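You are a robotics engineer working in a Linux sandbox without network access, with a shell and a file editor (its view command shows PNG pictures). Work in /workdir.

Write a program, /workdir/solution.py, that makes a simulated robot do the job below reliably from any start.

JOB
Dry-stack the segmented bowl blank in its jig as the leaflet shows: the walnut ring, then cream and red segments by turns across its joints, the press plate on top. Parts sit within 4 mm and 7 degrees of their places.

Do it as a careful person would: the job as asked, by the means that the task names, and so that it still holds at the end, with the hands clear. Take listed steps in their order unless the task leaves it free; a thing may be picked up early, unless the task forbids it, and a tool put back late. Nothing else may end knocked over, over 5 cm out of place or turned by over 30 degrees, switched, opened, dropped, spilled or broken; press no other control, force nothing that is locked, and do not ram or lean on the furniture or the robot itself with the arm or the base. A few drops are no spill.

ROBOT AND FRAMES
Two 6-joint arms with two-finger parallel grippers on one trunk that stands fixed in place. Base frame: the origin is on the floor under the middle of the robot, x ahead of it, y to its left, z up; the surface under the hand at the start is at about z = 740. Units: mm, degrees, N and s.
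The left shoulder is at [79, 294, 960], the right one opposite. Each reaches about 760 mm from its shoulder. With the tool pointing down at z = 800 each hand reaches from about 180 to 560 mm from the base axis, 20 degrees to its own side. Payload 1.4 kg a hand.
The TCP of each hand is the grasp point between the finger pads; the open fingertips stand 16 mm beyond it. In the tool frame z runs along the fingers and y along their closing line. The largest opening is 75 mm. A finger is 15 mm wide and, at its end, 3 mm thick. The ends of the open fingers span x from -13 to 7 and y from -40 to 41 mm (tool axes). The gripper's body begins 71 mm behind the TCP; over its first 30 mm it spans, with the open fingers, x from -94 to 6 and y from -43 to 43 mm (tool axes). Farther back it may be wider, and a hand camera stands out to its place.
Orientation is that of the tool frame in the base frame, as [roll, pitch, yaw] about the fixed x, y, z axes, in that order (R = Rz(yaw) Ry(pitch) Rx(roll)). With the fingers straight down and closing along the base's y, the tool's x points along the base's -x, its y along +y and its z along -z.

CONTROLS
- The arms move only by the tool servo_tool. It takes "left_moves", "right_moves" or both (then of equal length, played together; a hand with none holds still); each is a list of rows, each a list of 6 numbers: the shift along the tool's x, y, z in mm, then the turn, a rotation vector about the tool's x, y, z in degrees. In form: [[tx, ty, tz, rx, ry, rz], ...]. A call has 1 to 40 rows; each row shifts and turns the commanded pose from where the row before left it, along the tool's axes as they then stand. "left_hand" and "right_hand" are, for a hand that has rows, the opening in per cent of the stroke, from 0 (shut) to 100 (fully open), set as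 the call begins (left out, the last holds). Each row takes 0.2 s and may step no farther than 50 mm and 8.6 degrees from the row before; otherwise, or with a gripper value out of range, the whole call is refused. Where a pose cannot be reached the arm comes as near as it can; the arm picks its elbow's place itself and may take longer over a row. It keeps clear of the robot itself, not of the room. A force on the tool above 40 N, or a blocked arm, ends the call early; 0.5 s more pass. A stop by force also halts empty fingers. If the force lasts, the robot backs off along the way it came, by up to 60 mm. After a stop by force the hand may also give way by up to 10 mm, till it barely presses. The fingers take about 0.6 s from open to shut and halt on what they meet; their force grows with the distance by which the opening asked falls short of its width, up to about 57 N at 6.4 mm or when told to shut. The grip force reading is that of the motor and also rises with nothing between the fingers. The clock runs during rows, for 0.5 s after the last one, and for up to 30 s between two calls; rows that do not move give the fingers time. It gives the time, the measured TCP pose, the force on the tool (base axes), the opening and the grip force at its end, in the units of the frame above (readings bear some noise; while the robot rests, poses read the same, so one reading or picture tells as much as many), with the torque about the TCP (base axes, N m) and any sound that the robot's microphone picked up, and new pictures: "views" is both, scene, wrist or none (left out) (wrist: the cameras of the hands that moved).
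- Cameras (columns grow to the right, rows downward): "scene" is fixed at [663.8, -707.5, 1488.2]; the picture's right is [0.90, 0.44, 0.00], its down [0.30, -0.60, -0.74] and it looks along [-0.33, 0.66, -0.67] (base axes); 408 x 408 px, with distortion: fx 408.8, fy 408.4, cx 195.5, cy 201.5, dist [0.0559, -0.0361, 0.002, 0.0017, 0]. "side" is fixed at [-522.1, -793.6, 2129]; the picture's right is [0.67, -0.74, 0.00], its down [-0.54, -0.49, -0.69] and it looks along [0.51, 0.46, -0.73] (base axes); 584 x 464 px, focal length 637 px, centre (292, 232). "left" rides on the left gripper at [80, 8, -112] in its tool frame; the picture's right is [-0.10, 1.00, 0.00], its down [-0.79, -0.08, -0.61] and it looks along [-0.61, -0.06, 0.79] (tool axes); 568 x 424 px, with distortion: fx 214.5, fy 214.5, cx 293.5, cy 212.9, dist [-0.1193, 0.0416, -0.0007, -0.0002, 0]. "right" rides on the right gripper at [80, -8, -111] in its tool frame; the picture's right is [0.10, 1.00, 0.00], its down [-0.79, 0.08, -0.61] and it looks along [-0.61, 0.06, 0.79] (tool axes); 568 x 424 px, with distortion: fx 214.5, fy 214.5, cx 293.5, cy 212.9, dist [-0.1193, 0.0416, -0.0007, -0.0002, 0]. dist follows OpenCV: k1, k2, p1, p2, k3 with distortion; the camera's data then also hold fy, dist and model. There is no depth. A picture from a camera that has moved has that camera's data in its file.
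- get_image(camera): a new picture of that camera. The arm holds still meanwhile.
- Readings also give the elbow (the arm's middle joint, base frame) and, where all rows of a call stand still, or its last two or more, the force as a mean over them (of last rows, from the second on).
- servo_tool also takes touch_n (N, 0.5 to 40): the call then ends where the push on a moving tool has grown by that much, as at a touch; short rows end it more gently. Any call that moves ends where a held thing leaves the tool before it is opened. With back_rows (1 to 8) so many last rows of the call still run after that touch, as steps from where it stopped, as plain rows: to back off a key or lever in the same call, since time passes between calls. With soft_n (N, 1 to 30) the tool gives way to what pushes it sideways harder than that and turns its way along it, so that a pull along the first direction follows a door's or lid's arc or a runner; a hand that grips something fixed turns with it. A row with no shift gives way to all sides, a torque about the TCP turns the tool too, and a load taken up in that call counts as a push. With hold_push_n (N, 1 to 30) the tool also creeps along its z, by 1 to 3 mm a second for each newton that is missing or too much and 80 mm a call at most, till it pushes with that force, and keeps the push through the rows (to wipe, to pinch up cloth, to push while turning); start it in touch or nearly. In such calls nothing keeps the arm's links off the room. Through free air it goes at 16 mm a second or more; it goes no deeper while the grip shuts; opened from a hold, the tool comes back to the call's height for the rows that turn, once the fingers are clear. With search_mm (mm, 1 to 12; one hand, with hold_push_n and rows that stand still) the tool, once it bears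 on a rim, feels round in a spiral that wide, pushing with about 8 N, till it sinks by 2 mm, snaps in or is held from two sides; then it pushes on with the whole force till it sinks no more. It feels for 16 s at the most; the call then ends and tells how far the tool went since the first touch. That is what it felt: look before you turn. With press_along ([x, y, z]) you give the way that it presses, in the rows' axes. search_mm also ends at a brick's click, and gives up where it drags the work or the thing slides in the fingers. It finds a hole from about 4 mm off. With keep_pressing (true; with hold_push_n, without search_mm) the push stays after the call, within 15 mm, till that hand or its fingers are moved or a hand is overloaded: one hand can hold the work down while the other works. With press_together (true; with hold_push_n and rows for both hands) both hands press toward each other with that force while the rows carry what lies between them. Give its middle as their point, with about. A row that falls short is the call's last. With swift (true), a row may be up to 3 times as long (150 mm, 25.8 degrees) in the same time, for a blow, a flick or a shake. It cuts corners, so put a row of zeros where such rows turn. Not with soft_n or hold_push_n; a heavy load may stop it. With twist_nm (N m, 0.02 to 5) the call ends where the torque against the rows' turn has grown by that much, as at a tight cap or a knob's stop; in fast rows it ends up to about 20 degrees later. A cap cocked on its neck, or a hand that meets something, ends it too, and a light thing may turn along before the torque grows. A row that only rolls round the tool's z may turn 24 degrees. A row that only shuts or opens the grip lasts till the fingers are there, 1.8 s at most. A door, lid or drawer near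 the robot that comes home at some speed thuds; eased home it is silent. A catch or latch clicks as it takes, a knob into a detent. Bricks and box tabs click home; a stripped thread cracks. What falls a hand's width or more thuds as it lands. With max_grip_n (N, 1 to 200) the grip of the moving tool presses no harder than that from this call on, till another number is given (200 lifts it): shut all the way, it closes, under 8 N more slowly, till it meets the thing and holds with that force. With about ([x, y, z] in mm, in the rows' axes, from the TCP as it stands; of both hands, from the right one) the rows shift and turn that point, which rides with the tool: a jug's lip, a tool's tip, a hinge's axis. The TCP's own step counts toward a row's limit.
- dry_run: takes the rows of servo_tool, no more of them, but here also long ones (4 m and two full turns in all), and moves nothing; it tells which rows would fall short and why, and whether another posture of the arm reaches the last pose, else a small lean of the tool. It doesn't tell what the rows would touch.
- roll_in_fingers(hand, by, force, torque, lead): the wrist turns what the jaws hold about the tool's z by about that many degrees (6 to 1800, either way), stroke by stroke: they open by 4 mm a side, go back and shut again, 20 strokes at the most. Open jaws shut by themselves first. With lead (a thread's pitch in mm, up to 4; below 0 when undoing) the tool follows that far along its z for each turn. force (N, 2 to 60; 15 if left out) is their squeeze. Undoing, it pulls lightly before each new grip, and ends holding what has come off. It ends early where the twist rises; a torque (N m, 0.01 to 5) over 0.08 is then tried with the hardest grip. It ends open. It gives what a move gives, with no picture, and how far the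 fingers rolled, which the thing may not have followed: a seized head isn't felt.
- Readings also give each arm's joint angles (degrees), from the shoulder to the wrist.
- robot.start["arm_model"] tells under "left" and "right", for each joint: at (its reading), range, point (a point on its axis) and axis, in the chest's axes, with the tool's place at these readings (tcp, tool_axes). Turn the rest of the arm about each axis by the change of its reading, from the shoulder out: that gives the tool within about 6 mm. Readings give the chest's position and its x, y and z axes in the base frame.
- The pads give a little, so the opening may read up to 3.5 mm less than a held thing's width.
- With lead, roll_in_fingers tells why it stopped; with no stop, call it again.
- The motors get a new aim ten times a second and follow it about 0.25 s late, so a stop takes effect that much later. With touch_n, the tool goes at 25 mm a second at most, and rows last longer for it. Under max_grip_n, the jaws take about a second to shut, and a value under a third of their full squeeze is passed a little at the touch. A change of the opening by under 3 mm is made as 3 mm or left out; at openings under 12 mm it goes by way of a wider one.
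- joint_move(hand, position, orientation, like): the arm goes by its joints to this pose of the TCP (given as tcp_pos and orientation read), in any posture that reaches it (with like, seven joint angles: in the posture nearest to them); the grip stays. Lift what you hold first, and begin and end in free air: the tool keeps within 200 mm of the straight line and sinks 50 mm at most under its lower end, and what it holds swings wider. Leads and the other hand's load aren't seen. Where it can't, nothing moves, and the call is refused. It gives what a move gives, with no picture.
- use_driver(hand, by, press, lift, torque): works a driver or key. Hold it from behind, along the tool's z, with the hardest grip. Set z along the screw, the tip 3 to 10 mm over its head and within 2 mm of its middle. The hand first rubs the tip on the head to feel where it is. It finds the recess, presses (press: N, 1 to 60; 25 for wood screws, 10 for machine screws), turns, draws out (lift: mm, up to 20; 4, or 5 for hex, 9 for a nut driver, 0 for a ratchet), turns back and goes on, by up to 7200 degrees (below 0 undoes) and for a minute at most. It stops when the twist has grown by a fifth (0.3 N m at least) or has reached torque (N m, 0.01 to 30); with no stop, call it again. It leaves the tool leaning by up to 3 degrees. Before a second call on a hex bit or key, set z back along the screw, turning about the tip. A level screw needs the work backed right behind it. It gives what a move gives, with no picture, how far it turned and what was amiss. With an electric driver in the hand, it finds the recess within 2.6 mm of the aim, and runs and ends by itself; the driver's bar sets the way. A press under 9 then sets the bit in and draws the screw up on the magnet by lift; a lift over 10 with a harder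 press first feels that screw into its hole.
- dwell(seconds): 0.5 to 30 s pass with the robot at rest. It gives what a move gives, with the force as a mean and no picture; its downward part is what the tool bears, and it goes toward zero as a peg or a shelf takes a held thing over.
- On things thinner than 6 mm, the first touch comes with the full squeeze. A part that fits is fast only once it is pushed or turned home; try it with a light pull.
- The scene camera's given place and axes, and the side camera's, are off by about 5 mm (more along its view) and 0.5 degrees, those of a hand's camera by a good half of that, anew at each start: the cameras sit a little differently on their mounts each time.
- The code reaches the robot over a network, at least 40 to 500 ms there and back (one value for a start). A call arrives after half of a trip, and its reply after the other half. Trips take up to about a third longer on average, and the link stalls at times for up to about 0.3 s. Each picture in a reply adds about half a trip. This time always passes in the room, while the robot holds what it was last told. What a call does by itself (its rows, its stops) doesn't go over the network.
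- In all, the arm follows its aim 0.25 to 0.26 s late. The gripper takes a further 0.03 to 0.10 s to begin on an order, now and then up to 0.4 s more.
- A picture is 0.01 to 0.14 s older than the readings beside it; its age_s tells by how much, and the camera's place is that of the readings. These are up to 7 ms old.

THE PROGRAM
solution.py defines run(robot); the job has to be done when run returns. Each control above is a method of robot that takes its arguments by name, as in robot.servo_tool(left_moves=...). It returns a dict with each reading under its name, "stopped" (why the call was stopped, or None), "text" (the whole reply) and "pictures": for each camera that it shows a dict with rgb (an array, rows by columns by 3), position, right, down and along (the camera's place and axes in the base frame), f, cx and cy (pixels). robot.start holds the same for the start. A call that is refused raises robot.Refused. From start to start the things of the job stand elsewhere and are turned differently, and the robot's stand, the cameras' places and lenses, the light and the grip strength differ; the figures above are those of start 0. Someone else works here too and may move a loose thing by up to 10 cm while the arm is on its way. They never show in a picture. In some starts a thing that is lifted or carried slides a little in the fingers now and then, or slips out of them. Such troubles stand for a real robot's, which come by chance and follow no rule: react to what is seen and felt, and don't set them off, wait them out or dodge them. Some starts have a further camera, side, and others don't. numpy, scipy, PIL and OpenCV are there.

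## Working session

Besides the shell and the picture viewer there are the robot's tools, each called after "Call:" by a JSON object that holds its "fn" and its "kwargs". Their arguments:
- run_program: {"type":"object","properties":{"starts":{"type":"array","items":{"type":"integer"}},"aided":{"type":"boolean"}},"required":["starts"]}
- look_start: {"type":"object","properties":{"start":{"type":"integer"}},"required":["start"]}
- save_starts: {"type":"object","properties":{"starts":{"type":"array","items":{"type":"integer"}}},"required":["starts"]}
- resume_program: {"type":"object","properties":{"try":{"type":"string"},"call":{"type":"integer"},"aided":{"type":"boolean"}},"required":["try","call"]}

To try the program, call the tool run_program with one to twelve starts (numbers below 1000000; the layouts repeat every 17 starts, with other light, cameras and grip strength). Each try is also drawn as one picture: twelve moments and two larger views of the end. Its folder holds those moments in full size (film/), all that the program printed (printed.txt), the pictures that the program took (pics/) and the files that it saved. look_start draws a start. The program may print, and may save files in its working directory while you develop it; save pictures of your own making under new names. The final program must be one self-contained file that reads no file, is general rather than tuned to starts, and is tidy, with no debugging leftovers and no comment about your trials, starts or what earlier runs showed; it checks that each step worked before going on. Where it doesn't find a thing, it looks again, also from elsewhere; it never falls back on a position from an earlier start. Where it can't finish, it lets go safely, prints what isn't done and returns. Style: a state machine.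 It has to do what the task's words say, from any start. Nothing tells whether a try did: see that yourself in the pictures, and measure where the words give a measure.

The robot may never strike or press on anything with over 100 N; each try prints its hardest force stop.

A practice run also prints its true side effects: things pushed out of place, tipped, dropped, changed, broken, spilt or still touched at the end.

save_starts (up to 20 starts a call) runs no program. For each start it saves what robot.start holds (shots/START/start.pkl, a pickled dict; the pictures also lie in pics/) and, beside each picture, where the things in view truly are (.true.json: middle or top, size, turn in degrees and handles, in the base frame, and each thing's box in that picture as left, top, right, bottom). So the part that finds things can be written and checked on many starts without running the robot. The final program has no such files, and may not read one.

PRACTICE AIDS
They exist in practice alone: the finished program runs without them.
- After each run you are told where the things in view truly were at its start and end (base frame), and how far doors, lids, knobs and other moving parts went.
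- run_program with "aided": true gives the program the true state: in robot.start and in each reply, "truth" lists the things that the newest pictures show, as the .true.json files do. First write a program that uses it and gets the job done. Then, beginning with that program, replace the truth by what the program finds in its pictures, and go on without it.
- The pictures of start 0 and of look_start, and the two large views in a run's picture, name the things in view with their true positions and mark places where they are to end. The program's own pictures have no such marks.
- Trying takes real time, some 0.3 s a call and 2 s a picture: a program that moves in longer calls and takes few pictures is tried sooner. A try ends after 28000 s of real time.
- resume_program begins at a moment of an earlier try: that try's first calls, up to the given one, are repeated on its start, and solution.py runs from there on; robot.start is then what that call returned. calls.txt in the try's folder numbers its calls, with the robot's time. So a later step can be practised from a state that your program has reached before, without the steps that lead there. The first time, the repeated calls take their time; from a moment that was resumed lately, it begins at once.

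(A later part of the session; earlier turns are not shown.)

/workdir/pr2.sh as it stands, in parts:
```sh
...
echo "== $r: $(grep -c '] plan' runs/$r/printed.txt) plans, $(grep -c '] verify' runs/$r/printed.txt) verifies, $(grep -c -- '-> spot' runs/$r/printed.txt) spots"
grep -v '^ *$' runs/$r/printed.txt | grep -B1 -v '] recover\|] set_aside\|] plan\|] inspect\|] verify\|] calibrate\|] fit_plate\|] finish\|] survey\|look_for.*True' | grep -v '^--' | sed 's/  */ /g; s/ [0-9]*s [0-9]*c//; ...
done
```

Call:
{"fn": "run_program", "kwargs": {"starts": [1,2,4,7,10,11,13,16], "aided": true}}

```text
start 1: the program ran to its end; ended at 4440 s after 2052 calls; force stops 0; side effects: none; picture: runs/033_start1/film.png
truly, at the start (base frame, mm): ring jig middle [401.0, 99.0, 779.0], turned 15.0 degrees; walnut segment middle [210.0, 308.0, 752.0], turned -108.0 degrees; walnut segment middle [266.0, 390.0, 758.0], turned -78.0 degrees; walnut segment middle [278.0, 513.0, 758.0], turned -176.0 degrees; walnut segment middle [341.0, 298.0, 758.0], turned -93.0 degrees; walnut segment middle [339.0, 388.0, 758.0], turned -86.0 degrees; walnut segment middle [373.0, 481.0, 758.0], turned 91.0 degrees; walnut segment middle [396.0, 327.0, 758.0], turned -67.0 degrees; walnut segment middle [459.0, 338.0, 758.0], turned -44.0 degrees; maple segment middle [295.0, -139.0, 758.0], turned 96.0 degrees; padauk segment middle [256.0, -215.0, 758.0], turned 27.0 degrees; maple segment middle [359.0, -106.0, 758.0], turned -84.0 degrees; padauk segment middle [354.0, -182.0, 758.0], turned 127.0 degrees; maple segment middle [423.0, -106.0, 758.0], turned -96.0 degrees; padauk segment middle [428.0, -182.0, 758.0], turned 36.0 degrees; maple segment middle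 [500.0, -68.0, 758.0], turned -92.0 degrees
truly, at the end (base frame, mm): ring jig middle [401.0, 99.0, 779.0], turned 15.0 degrees; walnut segment middle [413.0, 54.0, 775.0], turned 16.0 degrees; walnut segment middle [360.0, 121.0, 775.0], turned -119.0 degrees; walnut segment middle [446.0, 111.0, 775.0], turned 105.0 degrees; walnut segment middle [387.0, 143.0, 775.0], turned -164.0 degrees; walnut segment middle [356.0, 87.0, 775.0], turned -74.0 degrees; walnut segment middle [441.0, 76.0, 775.0], turned 60.0 degrees; walnut segment middle [424.0, 139.0, 775.0], turned 150.0 degrees; walnut segment middle [377.0, 59.0, 775.0], turned -30.0 degrees; maple segment middle [444.0, 132.0, 793.0], turned 128.0 degrees; padauk segment middle [454.0, 91.0, 793.0], turned 83.0 degrees; maple segment middle [434.0, 56.0, 793.0], turned 38.0 degrees; padauk segment middle [347.0, 104.0, 793.0], turned -97.0 degrees; maple segment middle [359.0, 65.0, 793.0], turned -52.0 degrees; padauk segment middle [396.0, 46.0, 793.0], turned -8.0 degrees; maple segment middle [368.0, 141.0, 793.0], turned 39.0 degrees

start 2: the program ran to its end; ended at 3584 s after 1657 calls; force stops 0; side effects: none; picture: runs/033_start2/film.png
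truly, at the start (base frame, mm): ring jig middle [387.0, 141.0, 779.0], turned 6.0 degrees; walnut segment middle [280.0, 308.0, 758.0], turned -89.0 degrees; walnut segment middle [280.0, 398.0, 758.0], turned -95.0 degrees; walnut segment middle [269.0, 463.0, 758.0], turned -180.0 degrees; walnut segment middle [328.0, 323.0, 758.0], turned -75.0 degrees; walnut segment middle [340.0, 398.0, 758.0], turned -87.0 degrees; walnut segment middle [356.0, 477.0, 758.0], turned -34.0 degrees; walnut segment middle [382.0, 336.0, 758.0], turned 79.0 degrees; walnut segment middle [450.0, 304.0, 758.0], turned 81.0 degrees; maple segment middle [262.0, -72.0, 758.0], turned 164.0 degrees; padauk segment middle [295.0, -230.0, 758.0], turned 128.0 degrees; maple segment middle [355.0, -92.0, 758.0], turned -82.0 degrees; padauk segment middle [328.0, -309.0, 749.0], turned -28.0 degrees; maple segment middle [419.0, -90.0, 758.0], turned -94.0 degrees; padauk segment middle [429.0, -257.0, 757.0], turned 92.0 degrees; maple segment middle [501.0, -119.0, 758.0], turned -8.0 degrees
truly, at the end (base frame, mm): ring jig middle [387.0, 141.0, 779.0], turned 6.0 degrees; walnut segment middle [357.0, 106.0, 775.0], turned -40.0 degrees; walnut segment middle [433.0, 147.0, 775.0], turned 96.0 degrees; walnut segment middle [415.0, 178.0, 775.0], turned 142.0 degrees; walnut segment middle [391.0, 95.0, 775.0], turned 6.0 degrees; walnut segment middle [341.0, 137.0, 775.0], turned -84.0 degrees; walnut segment middle [422.0, 111.0, 775.0], turned 52.0 degrees; walnut segment middle [381.0, 187.0, 775.0], turned -174.0 degrees; walnut segment middle [351.0, 170.0, 775.0], turned -129.0 degrees; maple segment middle [360.0, 188.0, 793.0], turned -151.0 degrees; padauk segment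 middle [373.0, 89.0, 793.0], turned -16.0 degrees; maple segment middle [414.0, 94.0, 793.0], turned 31.0 degrees; padauk segment middle [404.0, 193.0, 793.0], turned 162.0 degrees; maple segment middle [341.0, 116.0, 793.0], turned -61.0 degrees; padauk segment middle [335.0, 156.0, 793.0], turned -106.0 degrees; maple segment middle [435.0, 167.0, 793.0], turned 118.0 degrees

start 4: the program ran to its end; ended at 4035 s after 1801 calls; force stops 0; side effects: none; picture: runs/033_start4/film.png
truly, at the start (base frame, mm): ring jig middle [398.0, 107.0, 779.0], turned 135.0 degrees; walnut segment middle [274.0, 305.0, 758.0], turned -90.0 degrees; walnut segment middle [276.0, 395.0, 758.0], turned -96.0 degrees; walnut segment middle [273.0, 499.0, 758.0], turned -174.0 degrees; walnut segment middle [334.0, 304.0, 758.0], turned -95.0 degrees; walnut segment middle [336.0, 394.0, 758.0], turned -88.0 degrees; walnut segment middle [353.0, 473.0, 758.0], turned -37.0 degrees; walnut segment middle [414.0, 291.0, 758.0], turned -68.0 degrees; walnut segment middle [489.0, 280.0, 758.0], turned -142.0 degrees; maple segment middle [224.0, -112.0, 756.0], turned -109.0 degrees; padauk segment middle [259.0, -292.0, 755.0], turned 120.0 degrees; maple segment middle [340.0, -68.0, 758.0], turned -9.0 degrees; padauk segment middle [340.0, -151.0, 758.0], turned 78.0 degrees; maple segment middle [409.0, -104.0, 758.0], turned -90.0 degrees; padauk segment middle [412.0, -173.0, 758.0], turned 171.0 degrees; maple segment middle [472.0, -98.0, 758.0], turned -89.0 degrees
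truly, at the end (base frame, mm): ring jig middle [398.0, 107.0, 779.0], turned 135.0 degrees; walnut segment middle [431.0, 140.0, 775.0], turned 136.0 degrees; walnut segment middle [397.0, 153.0, 775.0], turned -180.0 degrees; walnut segment middle [431.0, 74.0, 775.0], turned 44.0 degrees; walnut segment middle [365.0, 139.0, 775.0], turned -135.0 degrees; walnut segment middle [352.0, 107.0, 775.0], turned -90.0 degrees; walnut segment middle [397.0, 60.0, 775.0], turned 0.0 degrees; walnut segment middle [365.0, 75.0, 775.0], turned -45.0 degrees; maple segment middle [419.0, 57.0, 793.0], turned 22.0 degrees; padauk segment middle [348.0, 128.0, 793.0], turned 67.0 degrees; maple segment middle [349.0, 87.0, 793.0], turned -68.0 degrees; padauk segment middle [448.0, 85.0, 793.0], turned 67.0 degrees; maple segment middle [377.0, 158.0, 793.0], turned -157.0 degrees; padauk segment middle [378.0, 56.0, 793.0], turned -21.0 degrees; maple segment middle [447.0, 127.0, 793.0], turned -67.0 degrees; padauk segment middle [420.0, 157.0, 793.0], turned 158.0 degrees

start 7: the program ran to its end; ended at 2916 s after 1172 calls; force stops 0; side effects: none; picture: runs/033_start7/film.png
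truly, at the start (base frame, mm): ring jig middle [456.0, 138.0, 779.0], turned -45.0 degrees; walnut segment middle [278.0, 368.0, 758.0], turned -142.0 degrees; walnut segment middle [318.0, 436.0, 758.0], turned -153.0 degrees; walnut segment middle [316.0, 541.0, 758.0], turned -87.0 degrees; walnut segment middle [351.0, 353.0, 758.0], turned -28.0 degrees; walnut segment middle [377.0, 451.0, 758.0], turned -86.0 degrees; walnut segment middle [391.0, 591.0, 758.0], turned -154.0 degrees; walnut segment middle [416.0, 375.0, 758.0], turned -21.0 degrees; walnut segment middle [517.0, 334.0, 758.0], turned -4.0 degrees; maple segment middle [345.0, -56.0, 758.0], turned -85.0 degrees; padauk segment middle [300.0, -226.0, 755.0], turned -153.0 degrees; maple segment middle [409.0, -56.0, 758.0], turned -84.0 degrees; padauk segment middle [399.0, -195.0, 758.0], turned -111.0 degrees; maple segment middle [473.0, -56.0, 758.0], turned -96.0 degrees; padauk segment middle [511.0, -164.0, 758.0], turned 144.0 degrees; maple segment middle [545.0, -28.0, 758.0], turned 48.0 degrees
truly, at the end (base frame, mm): ring jig middle [456.0, 138.0, 779.0], turned -45.0 degrees; walnut segment middle [423.0, 170.0, 775.0], turned -136.0 degrees; walnut segment middle [489.0, 105.0, 775.0], turned 44.0 degrees; walnut segment middle [489.0, 169.0, 775.0], turned 136.0 degrees; walnut segment middle [422.0, 106.0, 775.0], turned -46.0 degrees; walnut segment middle [409.0, 138.0, 775.0], turned -91.0 degrees; walnut segment middle [456.0, 182.0, 775.0], turned 180.0 degrees; walnut segment middle [503.0, 137.0, 775.0], turned 90.0 degrees; walnut segment middle [456.0, 91.0, 775.0], turned 0.0 degrees; maple segment middle [406.0, 117.0, 793.0], turned -67.0 degrees; padauk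 segment middle [435.0, 89.0, 793.0], turned -23.0 degrees; maple segment middle [475.0, 89.0, 793.0], turned 22.0 degrees; padauk segment middle [506.0, 116.0, 793.0], turned 68.0 degrees; maple segment middle [506.0, 156.0, 793.0], turned 113.0 degrees; padauk segment middle [406.0, 158.0, 793.0], turned -113.0 degrees; maple segment middle [436.0, 188.0, 793.0], turned -158.0 degrees

start 10: the program ran to its end; ended at 4645 s after 1920 calls; force stops 0; side effects: none; picture: runs/033_start10/film.png
truly, at the start (base frame, mm): ring jig middle [452.0, 3.0, 779.0], turned 104.0 degrees; walnut segment middle [299.0, 167.0, 754.0], turned -162.0 degrees; walnut segment middle [352.0, 300.0, 758.0], turned 55.0 degrees; walnut segment middle [312.0, 404.0, 758.0], turned -83.0 degrees; walnut segment middle [388.0, 230.0, 758.0], turned -89.0 degrees; walnut segment middle [402.0, 334.0, 758.0], turned -78.0 degrees; walnut segment middle [375.0, 461.0, 758.0], turned 157.0 degrees; walnut segment middle [452.0, 236.0, 758.0], turned -81.0 degrees; walnut segment middle [557.0, 215.0, 758.0], turned -105.0 degrees; maple segment middle [325.0, -221.0, 758.0], turned -156.0 degrees; padauk segment middle [317.0, -384.0, 753.0], turned 171.0 degrees; maple segment middle [409.0, -206.0, 758.0], turned -84.0 degrees; padauk segment middle [409.0, -310.0, 758.0], turned -90.0 degrees; maple segment middle [473.0, -206.0, 758.0], turned -96.0 degrees; padauk segment middle [441.0, -412.0, 749.0], turned 74.0 degrees; maple segment middle [554.0, -246.0, 758.0], turned -69.0 degrees
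truly, at the end (base frame, mm): ring jig middle [379.0, -51.0, 779.0], turned 113.0 degrees; walnut segment middle [422.0, -33.0, 775.0], turned 113.0 degrees; walnut segment middle [361.0, -93.0, 775.0], turned -23.0 degrees; walnut segment middle [336.0, -69.0, 775.0], turned -67.0 degrees; walnut segment middle [336.0, -34.0, 775.0], turned -112.0 degrees; walnut segment middle [361.0, -9.0, 775.0], turned -157.0 degrees; walnut segment middle [396.0, -10.0, 775.0], turned 158.0 degrees; walnut segment middle [397.0, -93.0, 775.0], turned 22.0 degrees; walnut segment middle [422.0, -68.0, 775.0], turned 68.0 degrees; maple segment middle [341.0, -88.0, 793.0], turned -44.0 degrees; padauk segment middle [324.0, -51.0, 793.0], turned -89.0 degrees; maple segment middle [415.0, -13.0, 793.0], turned 136.0 degrees; padauk segment middle [397.0, 64.0, 756.0], turned -167.0 degrees; maple segment middle [417.0, -88.0, 793.0], turned 45.0 degrees; padauk segment middle [433.0, -51.0, 793.0], turned 93.0 degrees; maple segment middle [341.0, -15.0, 793.0], turned -134.0 degrees

start 11: the program ran to its end; ended at 4629 s after 1921 calls; force stops 0; side effects: none; picture: runs/033_start11/film.png
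truly, at the start (base frame, mm): ring jig middle [408.0, 129.0, 779.0], turned 95.0 degrees; walnut segment middle [308.0, 330.0, 758.0], turned 85.0 degrees; walnut segment middle [331.0, 442.0, 758.0], turned -97.0 degrees; walnut segment middle [332.0, 593.0, 756.0], turned -49.0 degrees; walnut segment middle [387.0, 350.0, 758.0], turned -96.0 degrees; walnut segment middle [391.0, 440.0, 758.0], turned -89.0 degrees; walnut segment middle [395.0, 530.0, 758.0], turned -95.0 degrees; walnut segment middle [444.0, 357.0, 758.0], turned 39.0 degrees; walnut segment middle [517.0, 344.0, 758.0], turned -94.0 degrees; maple segment middle [330.0, -48.0, 758.0], turned -84.0 degrees; padauk segment middle [262.0, -105.0, 753.0], turned -78.0 degrees; maple segment middle [394.0, -47.0, 758.0], turned -83.0 degrees; padauk segment middle [394.0, -134.0, 758.0], turned -27.0 degrees; maple segment middle [458.0, -45.0, 758.0], turned -95.0 degrees; padauk segment middle [462.0, -198.0, 758.0], turned 165.0 degrees; maple segment middle [527.0, -69.0, 758.0], turned 152.0 degrees
truly, at the end (base frame, mm): ring jig middle [408.0, 129.0, 779.0], turned 95.0 degrees; walnut segment middle [436.0, 165.0, 775.0], turned 142.0 degrees; walnut segment middle [403.0, 175.0, 775.0], turned -175.0 degrees; walnut segment middle [454.0, 134.0, 775.0], turned 95.0 degrees; walnut segment middle [378.0, 95.0, 775.0], turned -40.0 degrees; walnut segment middle [372.0, 158.0, 775.0], turned -130.0 degrees; walnut segment middle [444.0, 101.0, 775.0], turned 50.0 degrees; walnut segment middle [412.0, 84.0, 775.0], turned 6.0 degrees; walnut segment middle [361.0, 125.0, 775.0], turned -85.0 degrees; maple segment middle [433.0, 82.0, 793.0], turned -152.0 degrees; padauk segment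 middle [423.0, 180.0, 793.0], turned 164.0 degrees; maple segment middle [361.0, 103.0, 793.0], turned 117.0 degrees; padauk segment middle [357.0, 146.0, 793.0], turned -109.0 degrees; maple segment middle [383.0, 177.0, 793.0], turned -153.0 degrees; padauk segment middle [393.0, 78.0, 793.0], turned -17.0 degrees; maple segment middle [455.0, 156.0, 793.0], turned 119.0 degrees

start 13: the program ran to its end; ended at 3168 s after 1502 calls; force stops 0; side effects: none; picture: runs/033_start13/film.png
truly, at the start (base frame, mm): ring jig middle [504.0, 32.0, 779.0], turned -78.0 degrees; walnut segment middle [347.0, 233.0, 758.0], turned -48.0 degrees; walnut segment middle [377.0, 375.0, 758.0], turned -96.0 degrees; walnut segment middle [374.0, 440.0, 758.0], turned -95.0 degrees; walnut segment middle [415.0, 229.0, 758.0], turned 36.0 degrees; walnut segment middle [422.0, 343.0, 758.0], turned -94.0 degrees; walnut segment middle [435.0, 423.0, 758.0], turned 83.0 degrees; walnut segment middle [475.0, 245.0, 758.0], turned -93.0 degrees; walnut segment middle [547.0, 212.0, 758.0], turned -69.0 degrees; maple segment middle [369.0, -232.0, 758.0], turned -63.0 degrees; padauk segment middle [354.0, -309.0, 758.0], turned 158.0 degrees; maple segment middle [459.0, -206.0, 758.0], turned -84.0 degrees; padauk segment middle [469.0, -279.0, 758.0], turned -131.0 degrees; maple segment middle [523.0, -206.0, 758.0], turned -96.0 degrees; padauk segment middle [465.0, -413.0, 749.0], turned -68.0 degrees; maple segment middle [587.0, -206.0, 758.0], turned -95.0 degrees
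truly, at the end (base frame, mm): ring jig middle [440.0, 67.0, 779.0], turned -76.0 degrees; walnut segment middle [401.0, 91.0, 775.0], turned -120.0 degrees; walnut segment middle [463.0, 106.0, 775.0], turned 149.0 degrees; walnut segment middle [485.0, 78.0, 775.0], turned 104.0 degrees; walnut segment middle [416.0, 27.0, 775.0], turned -31.0 degrees; walnut segment middle [395.0, 57.0, 775.0], turned -75.0 degrees; walnut segment middle [429.0, 112.0, 775.0], turned -166.0 degrees; walnut segment middle [480.0, 43.0, 775.0], turned 59.0 degrees; walnut segment middle [452.0, 22.0, 775.0], turned 14.0 degrees; maple segment middle [472.0, 23.0, 793.0], turned 36.0 degrees; padauk segment middle [492.0, 58.0, 793.0], turned 81.0 degrees; maple segment middle [406.0, 110.0, 793.0], turned -143.0 degrees; maple segment middle [482.0, 98.0, 793.0], turned 128.0 degrees; padauk segment middle [431.0, 13.0, 793.0], turned -9.0 degrees; maple segment middle [397.0, 35.0, 793.0], turned -54.0 degrees; padauk segment middle [447.0, 120.0, 793.0], turned 172.0 degrees

start 16: the program ran to its end; ended at 3939 s after 1821 calls; force stops 0; side effects: none; picture: runs/033_start16/film.png
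truly, at the start (base frame, mm): ring jig middle [480.0, 22.0, 779.0], turned -90.0 degrees; walnut segment middle [369.0, 217.0, 758.0], turned -90.0 degrees; walnut segment middle [371.0, 307.0, 758.0], turned -96.0 degrees; walnut segment middle [361.0, 430.0, 758.0], turned 149.0 degrees; walnut segment middle [437.0, 195.0, 758.0], turned 66.0 degrees; walnut segment middle [431.0, 306.0, 758.0], turned -88.0 degrees; walnut segment middle [432.0, 396.0, 758.0], turned -94.0 degrees; walnut segment middle [494.0, 215.0, 758.0], turned -87.0 degrees; walnut segment middle [589.0, 184.0, 758.0], turned 13.0 degrees; maple segment middle [398.0, -217.0, 758.0], turned 22.0 degrees; padauk segment middle [395.0, -318.0, 758.0], turned 110.0 degrees; maple segment middle [456.0, -188.0, 758.0], turned -80.0 degrees; padauk segment middle [479.0, -306.0, 758.0], turned -81.0 degrees; maple segment middle [520.0, -183.0, 758.0], turned -92.0 degrees; padauk segment middle [580.0, -355.0, 753.0], turned -172.0 degrees; maple segment middle [589.0, -152.0, 758.0], turned 91.0 degrees
truly, at the end (base frame, mm): ring jig middle [420.0, 44.0, 779.0], turned -86.0 degrees; walnut segment middle [416.0, 90.0, 775.0], turned -176.0 degrees; walnut segment middle [374.0, 41.0, 775.0], turned -86.0 degrees; walnut segment middle [456.0, 15.0, 775.0], turned 50.0 degrees; walnut segment middle [385.0, 74.0, 775.0], turned -131.0 degrees; walnut segment middle [390.0, 10.0, 775.0], turned -41.0 degrees; walnut segment middle [466.0, 49.0, 775.0], turned 95.0 degrees; walnut segment middle [423.0, -3.0, 775.0], turned 4.0 degrees; maple segment middle [445.0, -5.0, 793.0], turned 27.0 degrees; padauk segment middle [402.0, -9.0, 793.0], turned -19.0 degrees; maple segment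 middle [372.0, 19.0, 793.0], turned -64.0 degrees; padauk segment middle [368.0, 58.0, 793.0], turned -109.0 degrees; maple segment middle [467.0, 69.0, 793.0], turned 117.0 degrees; padauk segment middle [437.0, 95.0, 793.0], turned 162.0 degrees; maple segment middle [394.0, 90.0, 793.0], turned 27.0 degrees; padauk segment middle [471.0, 28.0, 793.0], turned 72.0 degrees
```

```bash
cd /workdir; for r in 1 2 4 7; do echo "== $r"; grep -v '^ *$' runs/033_start$r/printed.txt | awk '/DROPPED/{f=1} f' | grep -v '] recover\|] set_aside\|] inspect\|look_for.*True\|] fit_plate' | sed 's/  */ /g; s/ [0-9]*s [0-9]*c//; s/\[ /[/g; s/, / /g; s/[()'"'"']//g' | cut -c1-110 | head -70; done
```

```text
== 1
 [803] DROPPED plate at [412.5 148.4 827.1] jig [401.1 99.3 766. ] gap 50
carry: test drop
 [823] look_for cream [442.5 130. 793.3] False
 [830] look_for red [407.2 150.6 793.2] False
[830] verify plate worst [1.3 0.5 0.5 1. ]
verify: gone from the stack: cream red
 [845] look_for walnut [423.4 138. 775.9] False
[845] verify plate worst [1.3 0.5 0.6 0.9]
verify: gone from the stack: walnut
[853] verify walnut worst [1.3 0.4 0.5 0.9]
[931] survey [walnut 8 cream 3 red 3 plate 1] merit 0.75
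[931] plan plate [439.2 197.8 765.2] tilt 26 left cost 0.1 lean 0 -> spot [250. 52. 740.1]
[957] verify walnut worst [4.4 0.3 0.3 179.8]
[957] plan walnut [427.2 136.4 774.6] tilt 0 left cost 4.0 lean 10 -> spot [331. -5. 749.1]
 [982] gauged walnut [0.5 44.7 9. ] by 2.0
 [982] gauged walnut [32.7 -31.6 8.9] by 2.0
[982] verify walnut worst [2.5 0.4 0.3 0.9]
[982] plan cream [365.9 142.2 792.5] tilt 0 left cost 0.9 lean 10 -> spot [283. 154. 749.1]
[1008] verify walnut worst [1.8 0.3 0.3 0.9]
[1008] plan walnut [327.3 -6.3 748.9] tilt 0 left cost 3.0 lean 10 -> jig [32.5 32.5 9. ]
[1046] verify cream worst [1.8 0.4 0.3 0.9]
[1046] plan cream [282.3 155. 748.7] tilt 0 left cost 1.0 lean 0 -> jig [-20.5 49.4 27. ]
plan: no part that is needed next can be taken to its place
[1086] verify cream worst [1.8 0.2 0.3 0.9]
[1111] survey [walnut 8 cream 4 red 4 plate 1] merit 0.75
[1111] plan cream [476.5 155. 768.3] tilt 51 left cost 5.3 lean 30 -> spot [283. 154. 749.1]
[1138] verify cream worst [1.8 0.2 0.3 0.9]
[1138] plan cream [279.5 154.5 748. ] tilt 0 left cost 1.5 lean 0 -> jig [49.4 20.5 27. ]
[1183] verify red worst [1.8 0.3 0.3 0.9]
[1183] plan red [430.4 195.3 749.1] tilt 0 left cost 5.3 lean 10 -> spot [283. 154. 749.1]
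[1209] verify red worst [1.8 0.3 0.3 0.9]
[1209] plan red [283.6 155.4 747.7] tilt 0 left cost 4.8 lean 0 -> spot [283. 154. 749.1]
[1227] plan red [282.4 154.5 748.6] tilt 0 left cost 4.3 lean 0 -> spot [283. 154. 749.1]
[1244] plan red [282.2 154.3 749.1] tilt 0 left cost 5.1 lean 0 -> spot [283. 154. 749.1]
[1262] plan red [282.5 154.8 748.7] tilt 0 left cost 4.6 lean 10 -> spot [283. 154. 749.1]
[1280] plan red [282.8 154.8 748.3] tilt 0 left cost 5.2 lean 0 -> spot [283. 154. 749.1]
[1298] plan red [282.1 154.8 748.5] tilt 0 left cost 4.8 lean 0 -> spot [280. 154. 749.1]
[1314] plan red [280.5 154.7 748.6] tilt 0 left cost 4.6 lean 10 -> spot [280. 154. 749.1]
[1334] plan red [274.6 156.7 747.6] tilt 0 left cost 5.1 lean 0 -> spot [280. 154. 749.1]
[1353] plan red [278.3 154.8 748.6] tilt 0 left cost 4.5 lean 10 -> spot [280. 154. 749.1]
[1372] plan red [279.9 155.6 748.3] tilt 0 left cost 5.5 lean 10 -> spot [280. 154. 749.1]
[1388] plan red [280.4 154.7 749. ] tilt 0 left cost 5.1 lean 10 -> spot [280. 154. 749.1]
[1405] plan red [279.6 153.7 748.8] tilt 0 right cost 5.6 lean 0 -> spot [295. -95. 758.1]
[1428] plan red [295. -94.7 758. ] tilt 0 left cost 2.1 lean 0 -> jig [20.5 49.4 27. ]
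[1473] verify plate worst [2.5 0.3 0.3 0.9]
[1473] plan plate [248.6 54.1 740.1] tilt 0 left cost 0.5 lean 0 -> jig [0. -0. 36.]
 [1485] DROPPED plate at [373.8 92.6 828.2] jig [401.5 99.5 765.7] gap 29
carry: test drop
 [1501] look_for cream [358. 64.1 794. ] False
 [1508] look_for cream [366.2 137.5 793.2] False
 [1515] look_for red [346.8 102.4 793.1] False
 [1522] look_for red [392.6 44.6 793.9] False
[1522] verify plate worst [1.8 0.3 0.3 1.1]
verify: gone from the stack: cream cream red red
[1530] verify cream worst [1.8 0.2 0.3 1.2]
[1606] survey [walnut 8 cream 3 red 3 plate 1] merit 0.75
[1606] plan plate [281.6 67.1 754.4] tilt 15 right cost 0.6 lean 10 -> spot [325. -140. 749.1]
[1633] verify cream worst [1.8 0.4 0.4 0.9]
[1633] plan cream [308.5 157.8 749.1] tilt 0 left cost 2.2 lean 0 -> jig [-20.5 49.4 27. ]
plan: no part that is needed next can be taken to its place
[1676] verify cream worst [1.8 0.4 0.3 0.9]
[1701] survey [walnut 8 cream 4 red 4 plate 1] merit 0.75
[1701] plan cream [316. 40.7 749.1] tilt 0 left cost 4.8 lean 10 -> spot [256. 40. 749.1]
[1727] verify cream worst [1.8 0.5 0.5 0.9]
[1727] plan cream [256.6 41. 749.2] tilt 0 right cost 1.5 lean 10 -> jig [-49.4 -20.5 27. ]
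[1770] verify cream worst [3.7 0.4 0.5 0.9]
[1770] plan cream [361.4 68.8 792.4] tilt 0 left cost 2.4 lean 10 -> jig [-49.4 -20.5 27. ]
[1815] verify red worst [2.4 0.4 0.5 0.9]
[1815] plan red [389.7 -56.3 758.1] tilt 0 left cost 2.3 lean 0 -> jig [-20.5 -49.4 27. ]
[1856] verify red worst [2.5 0.5 0.5 1.1]
== 2
 [762] DROPPED plate at [403.2 174.7 826.5] jig [387.3 141. 765.8] gap 37
carry: test drop
 [779] look_for cream [434.1 165.9 792.3] False
 [786] look_for red [402.4 191.1 792.8] False
[786] verify plate worst [96. 33.6 20.9 2. ]
verify: gone from the stack: cream red
 [801] look_for walnut [415.3 176.6 774.9] False
[801] verify plate worst [95.9 33. 20.8 2. ]
verify: gone from the stack: walnut
[809] verify walnut worst [95.8 32.9 20.8 2. ]
[885] survey [walnut 7 cream 3 red 3 plate 1] merit 0.91
[885] plan plate [435.5 223.5 768.2] tilt 20 left cost 0.2 lean 0 -> spot [250. 58. 739.8]
[910] verify cream worst [1.3 0.3 0.3 1.9]
plan: no part that is needed next can be taken to its place
[918] verify cream worst [1.3 0.3 0.3 2. ]
[943] survey [walnut 8 cream 4 red 4 plate 1] merit 0.91
plan: no part that is needed next can be taken to its place
[951] verify cream worst [1.3 0.2 0.4 2. ]
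[976] survey [walnut 8 cream 4 red 4 plate 1] merit 0.91
plan: no part that is needed next can be taken to its place
[984] verify cream worst [1.4 0.3 0.3 1.9]
[1009] survey [walnut 8 cream 4 red 4 plate 1] merit 0.91
plan: no part that is needed next can be taken to its place
[1017] verify cream worst [1.3 0.2 0.3 2. ]
[1042] survey [walnut 8 cream 4 red 4 plate 1] merit 0.91
plan: no part that is needed next can be taken to its place
[1050] verify cream worst [1.4 0.3 0.3 1.9]
[1075] survey [walnut 8 cream 4 red 4 plate 1] merit 0.91
plan: no part that is needed next can be taken to its place
[1083] verify cream worst [1.3 0.2 0.3 2. ]
[1108] survey [walnut 8 cream 4 red 4 plate 1] merit 0.91
plan: no part that is needed next can be taken to its place
[1116] verify cream worst [1.4 0.3 0.3 1.9]
[1141] survey [walnut 8 cream 4 red 4 plate 1] merit 0.91
[1141] plan cream [470.8 202.5 748.8] tilt 0 left cost 11.3 lean 30 -> spot [370. 13. 748.8]
[1168] verify cream worst [1.4 0.2 0.3 1.9]
[1168] plan cream [370.4 12. 748.8] tilt 0 left cost 3.7 lean 0 -> spot [412. 10. 748.8]
[1187] plan cream [413. 8. 749.1] tilt 0 left cost 2.0 lean 0 -> jig [49.4 20.5 27. ]
[1227] verify red worst [1.5 0.3 0.3 1.8]
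[1227] plan red [435.3 238.9 748.8] tilt 0 left cost 5.2 lean 0 -> spot [358. 16. 748.8]
grip: the fingers do not hold the red part
[1243] verify red worst [1.4 0.4 0.3 1.8]
[1268] survey [walnut 8 cream 4 red 4 plate 1] merit 0.90
[1268] plan red [459.8 211.6 748.8] tilt 0 left cost 4.7 lean 10 -> spot [370. 13. 748.8]
[1294] verify red worst [1.4 0.4 0.3 1.8]
[1294] plan red [371.8 12.6 748.4] tilt 0 left cost 3.2 lean 0 -> spot [412. 10. 748.8]
[1312] plan red [413.3 7.5 748.8] tilt 0 left cost 1.5 lean 0 -> jig [20.5 49.4 27. ]
[1359] verify plate worst [1.5 0.4 0.3 1.8]
[1359] plan plate [248.9 57.4 739.8] tilt 0 left cost 0.3 lean 0 -> jig [-0. -0. 36.]
 [1371] DROPPED plate at [283.1 79.4 828.1] jig [387.4 141.3 765.8] gap 121
carry: test drop
[1379] verify cream worst [7.8 0.5 0.5 2.2]
[1404] survey [walnut 8 cream 4 red 4 plate 1] merit 0.90
[1404] plan plate [281.4 77.2 754.3] tilt 16 right cost 0.8 lean 0 -> spot [322. -110. 748.8]
[1430] verify cream worst [8.1 0.4 0.4 1.8]
[1430] plan red [336.2 158.9 793. ] tilt 0 left cost 0.5 lean 10 -> spot [316. 34. 748.8]
[1455] verify cream worst [7.2 0.9 1.2 2.6]
[1455] plan cream [362.3 192.7 793. ] tilt 1 left cost 1.5 lean 0 -> spot [388. 10. 748.8]
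[1480] verify cream worst [7.2 0.7 0.9 1.7]
[1480] plan cream [346.9 118. 792.7] tilt 0 left cost 1.3 lean 0 -> jig [-49.4 -20.5 27. ]
[1514] plan cream [388.9 9.6 749.4] tilt 0 left cost 1.5 lean 0 -> jig [-20.5 49.4 27. ]
[1555] verify red worst [2.7 0.2 0.4 2.2]
[1555] plan red [374.5 87.2 792.6] tilt 0 left cost 1.2 lean 0 -> jig [-20.5 -49.4 27. ]
[1586] plan red [316.5 32.2 748.3] tilt 0 left cost 3.0 lean 10 -> jig [-49.4 20.5 27. ]
[1626] verify plate worst [2.2 0.3 0.3 2.1]
[1626] plan plate [319.4 -109.8 747. ] tilt 0 left cost 0.8 lean 0 -> jig [0. -0. 36.]
[1656] verify None worst [2.2 0.9 0.6 2.1]
The blank is stacked and the press plate is on.
[1657] finish 
== 4
 [859] DROPPED plate at [409.7 139.1 828. ] jig [398.6 107.4 766.5] gap 34
carry: test drop
 [878] look_for cream [376.6 154.2 793. ] False
 [892] look_for red [419.1 155.7 793.4] False
[892] verify plate worst [100. 36.1 100.3 88.1]
verify: gone from the stack: cream red
 [907] look_for walnut [430.7 138.9 775.8] False
[918] verify plate worst [99.8 34.5 98. 85. ]
verify: gone from the stack: walnut
[935] verify walnut worst [99.9 34.7 98.7 85. ]
[1011] survey [walnut 8 cream 4 red 3 plate 1] merit 0.68
[1011] plan plate [435.1 200. 766.4] tilt 26 left cost 0.1 lean 0 -> spot [250. 46. 740.6]
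 [1043] look_for cream [470.1 143.5 815.8] False
[1043] verify walnut worst [7.8 0.3 0.4 178.7]
verify: gone from the stack: cream
[1051] verify walnut worst [5.7 0.3 0.4 178. ]
[1127] survey [walnut 8 cream 4 red 4 plate 1] merit 0.68
[1127] plan walnut [431.4 135.2 775.2] tilt 0 left cost 4.2 lean 10 -> spot [346. -8. 749.6]
[1153] verify walnut worst [1.4 0.3 0.3 1.2]
[1153] plan walnut [344.1 -11. 751. ] tilt 0 left cost 3.2 lean 10 -> jig [32.5 32.5 9. ]
 [1198] gauged walnut [-32.3 31.8 9.3] by 1.0
[1198] verify cream worst [1.6 0.3 0.3 1.1]
[1198] plan cream [356.6 205.9 756.7] tilt 40 left cost 3.6 lean 10 -> jig [-20.5 49.4 27. ]
[1228] plan cream [492.5 169.1 752.3] tilt 91 left cost 1.5 lean 90 -> spot [484. 4. 758.9]
[1232] plan cream [493.4 168.7 753.9] tilt 89 left cost 1.3 lean 90 -> spot [298. 187. 758.5]
[1256] verify cream worst [1.8 0.3 0.3 1.1]
[1256] plan cream [306.8 195.3 748.5] tilt 0 left cost 2.9 lean 10 -> spot [340. -8. 749.6]
[1275] plan cream [339.8 -8.3 749.7] tilt 0 left cost 1.2 lean 0 -> jig [49.4 20.5 27. ]
[1314] verify red worst [1.8 0.5 0.3 1.1]
[1314] plan red [438.1 198.9 749.6] tilt 0 left cost 5.4 lean 10 -> spot [340. -8. 749.6]
[1339] verify red worst [1.7 0.4 0.3 1.4]
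[1339] plan red [339.2 -9.7 749.3] tilt 0 right cost 3.7 lean 10 -> spot [340. -8. 749.6]
[1357] plan red [339. -6.5 749. ] tilt 0 left cost 2.0 lean 0 -> jig [20.5 49.4 27. ]
[1393] verify plate worst [1.7 0.4 0.4 1.3]
[1393] plan plate [246.2 49.6 740.6] tilt 0 left cost 0.3 lean 0 -> jig [-0. 0. 36.]
 [1405] DROPPED plate at [340.8 87.8 828.7] jig [398.5 107.2 766.3] gap 61
carry: test drop
 [1420] look_for cream [347.4 84.1 793.4] False
 [1427] look_for red [347.2 125.2 793.5] False
[1427] verify plate worst [1.6 0.3 0.3 1.6]
verify: gone from the stack: cream red
[1435] verify cream worst [1.6 0.3 0.3 1.7]
[1460] survey [walnut 8 cream 4 red 4 plate 1] merit 0.68
plan: no part that is needed next can be taken to its place
[1468] verify cream worst [1.9 0.3 0.4 1.5]
[1493] survey [walnut 8 cream 4 red 4 plate 1] merit 0.68
plan: no part that is needed next can be taken to its place
[1501] verify cream worst [1.5 0.4 0.5 1.8]
[1526] survey [walnut 8 cream 4 red 4 plate 1] merit 0.68
plan: no part that is needed next can be taken to its place
[1534] verify cream worst [1.9 0.3 0.4 1.5]
[1559] survey [walnut 8 cream 4 red 4 plate 1] merit 0.68
[1559] plan cream [299.5 88.4 752.6] tilt 90 left cost 7.7 lean 90 -> spot [283. -104. 767.6]
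[1565] plan cream [300.9 86.7 754.2] tilt 89 left cost 6.7 lean 90 -> spot [283. -104. 767.5]
[1569] plan cream [300.1 86.5 754.6] tilt 90 left cost 6.7 lean 90 -> spot [283. -104. 767.7]
grip: the fingers are blocked on their way to the part
[1595] verify cream worst [1.6 0.5 0.6 1.8]
[1620] survey [walnut 8 cream 4 red 4 plate 1] merit 0.68
plan: no part that is needed next can be taken to its place
[1628] verify cream worst [2. 0.3 0.3 1.5]
[1653] survey [walnut 8 cream 4 red 4 plate 1] merit 0.68
[1653] plan cream [299.7 87.8 753. ] tilt 91 left cost 9.2 lean 90 -> spot [280. -104. 767.6]
[1657] plan cream [300.1 87.5 753.4] tilt 89 left cost 9.2 lean 90 -> spot [280. -104. 767.4]
[1684] verify cream worst [1.7 0.6 0.7 1.9]
[1684] plan cream [285.3 -95.5 758. ] tilt 0 left cost 1.3 lean 0 -> jig [-49.4 -20.5 27. ]
[1725] verify red worst [1.6 0.5 0.5 1.6]
[1725] plan red [256.4 141.6 749.6] tilt 0 left cost 6.8 lean 0 -> jig [-49.4 20.5 27. ]
[1770] verify plate worst [1.6 0.6 0.6 1.9]
[1770] plan plate [233.9 55.9 740.6] tilt 0 left cost 0.6 lean 0 -> jig [0. 0. 36.]
[1800] verify None worst [1.6 0.8 0.6 1.9]
== 7
 [782] DROPPED plate at [471.6 238.3 826.7] jig [457.3 138.4 765.1] gap 101
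carry: test drop
 [803] look_for cream [436.7 188.2 792.6] False
 [810] look_for red [477.5 187. 792.5] False
[810] verify plate worst [2. 0.5 0.7 0.8]
verify: gone from the stack: cream red
[825] verify cream worst [2. 0.5 0.7 1.7]
[905] survey [walnut 8 cream 3 red 3 plate 1] merit 0.85
[905] plan plate [471.1 247.5 769.3] tilt 31 left cost 0.2 lean 0 -> spot [301. 73. 739.1]
[931] verify cream worst [2.2 0.5 0.7 0.8]
plan: no part that is needed next can be taken to its place
[939] verify cream worst [2.3 0.5 0.7 0.7]
[964] survey [walnut 8 cream 4 red 4 plate 1] merit 0.76
[964] plan cream [415.3 228.2 766.4] tilt 41 left cost 0.9 lean 0 -> jig [-20.5 49.4 27. ]
[1011] verify red worst [2.3 0.5 0.7 0.6]
[1011] plan red [471.5 250. 751.9] tilt 93 left cost 1.2 lean 90 -> spot [343. -47. 766.1]
[1015] plan red [471.7 249.5 751.2] tilt 88 left cost 1.1 lean 90 -> spot [343. -47. 766.4]
[1040] verify red worst [2.3 0.5 0.7 0.7]
[1040] plan red [340.4 -40.9 755.8] tilt 1 left cost 1.6 lean 0 -> jig [20.5 49.4 27. ]
[1081] verify plate worst [2.4 0.5 0.7 0.6]
[1081] plan plate [298.3 74.7 739.1] tilt 0 left cost 0.5 lean 10 -> jig [0. 0. 36.]
 [1093] DROPPED plate at [436. 132.8 827.3] jig [456.8 138. 764.9] gap 22
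carry: test drop
release: the left arm was stopped: out of reach
[1109] verify plate worst [2.3 0.6 0.7 1. ]
[1134] survey [walnut 8 cream 4 red 4 plate 1] merit 0.76
[1134] plan plate [314.2 169.4 739.1] tilt 0 left cost 0.6 lean 0 -> jig [-0. -0. 36.]
[1171] verify None worst [2.3 1.2 0.7 1. ]
The blank is stacked and the press plate is on.
[1172] finish 
```

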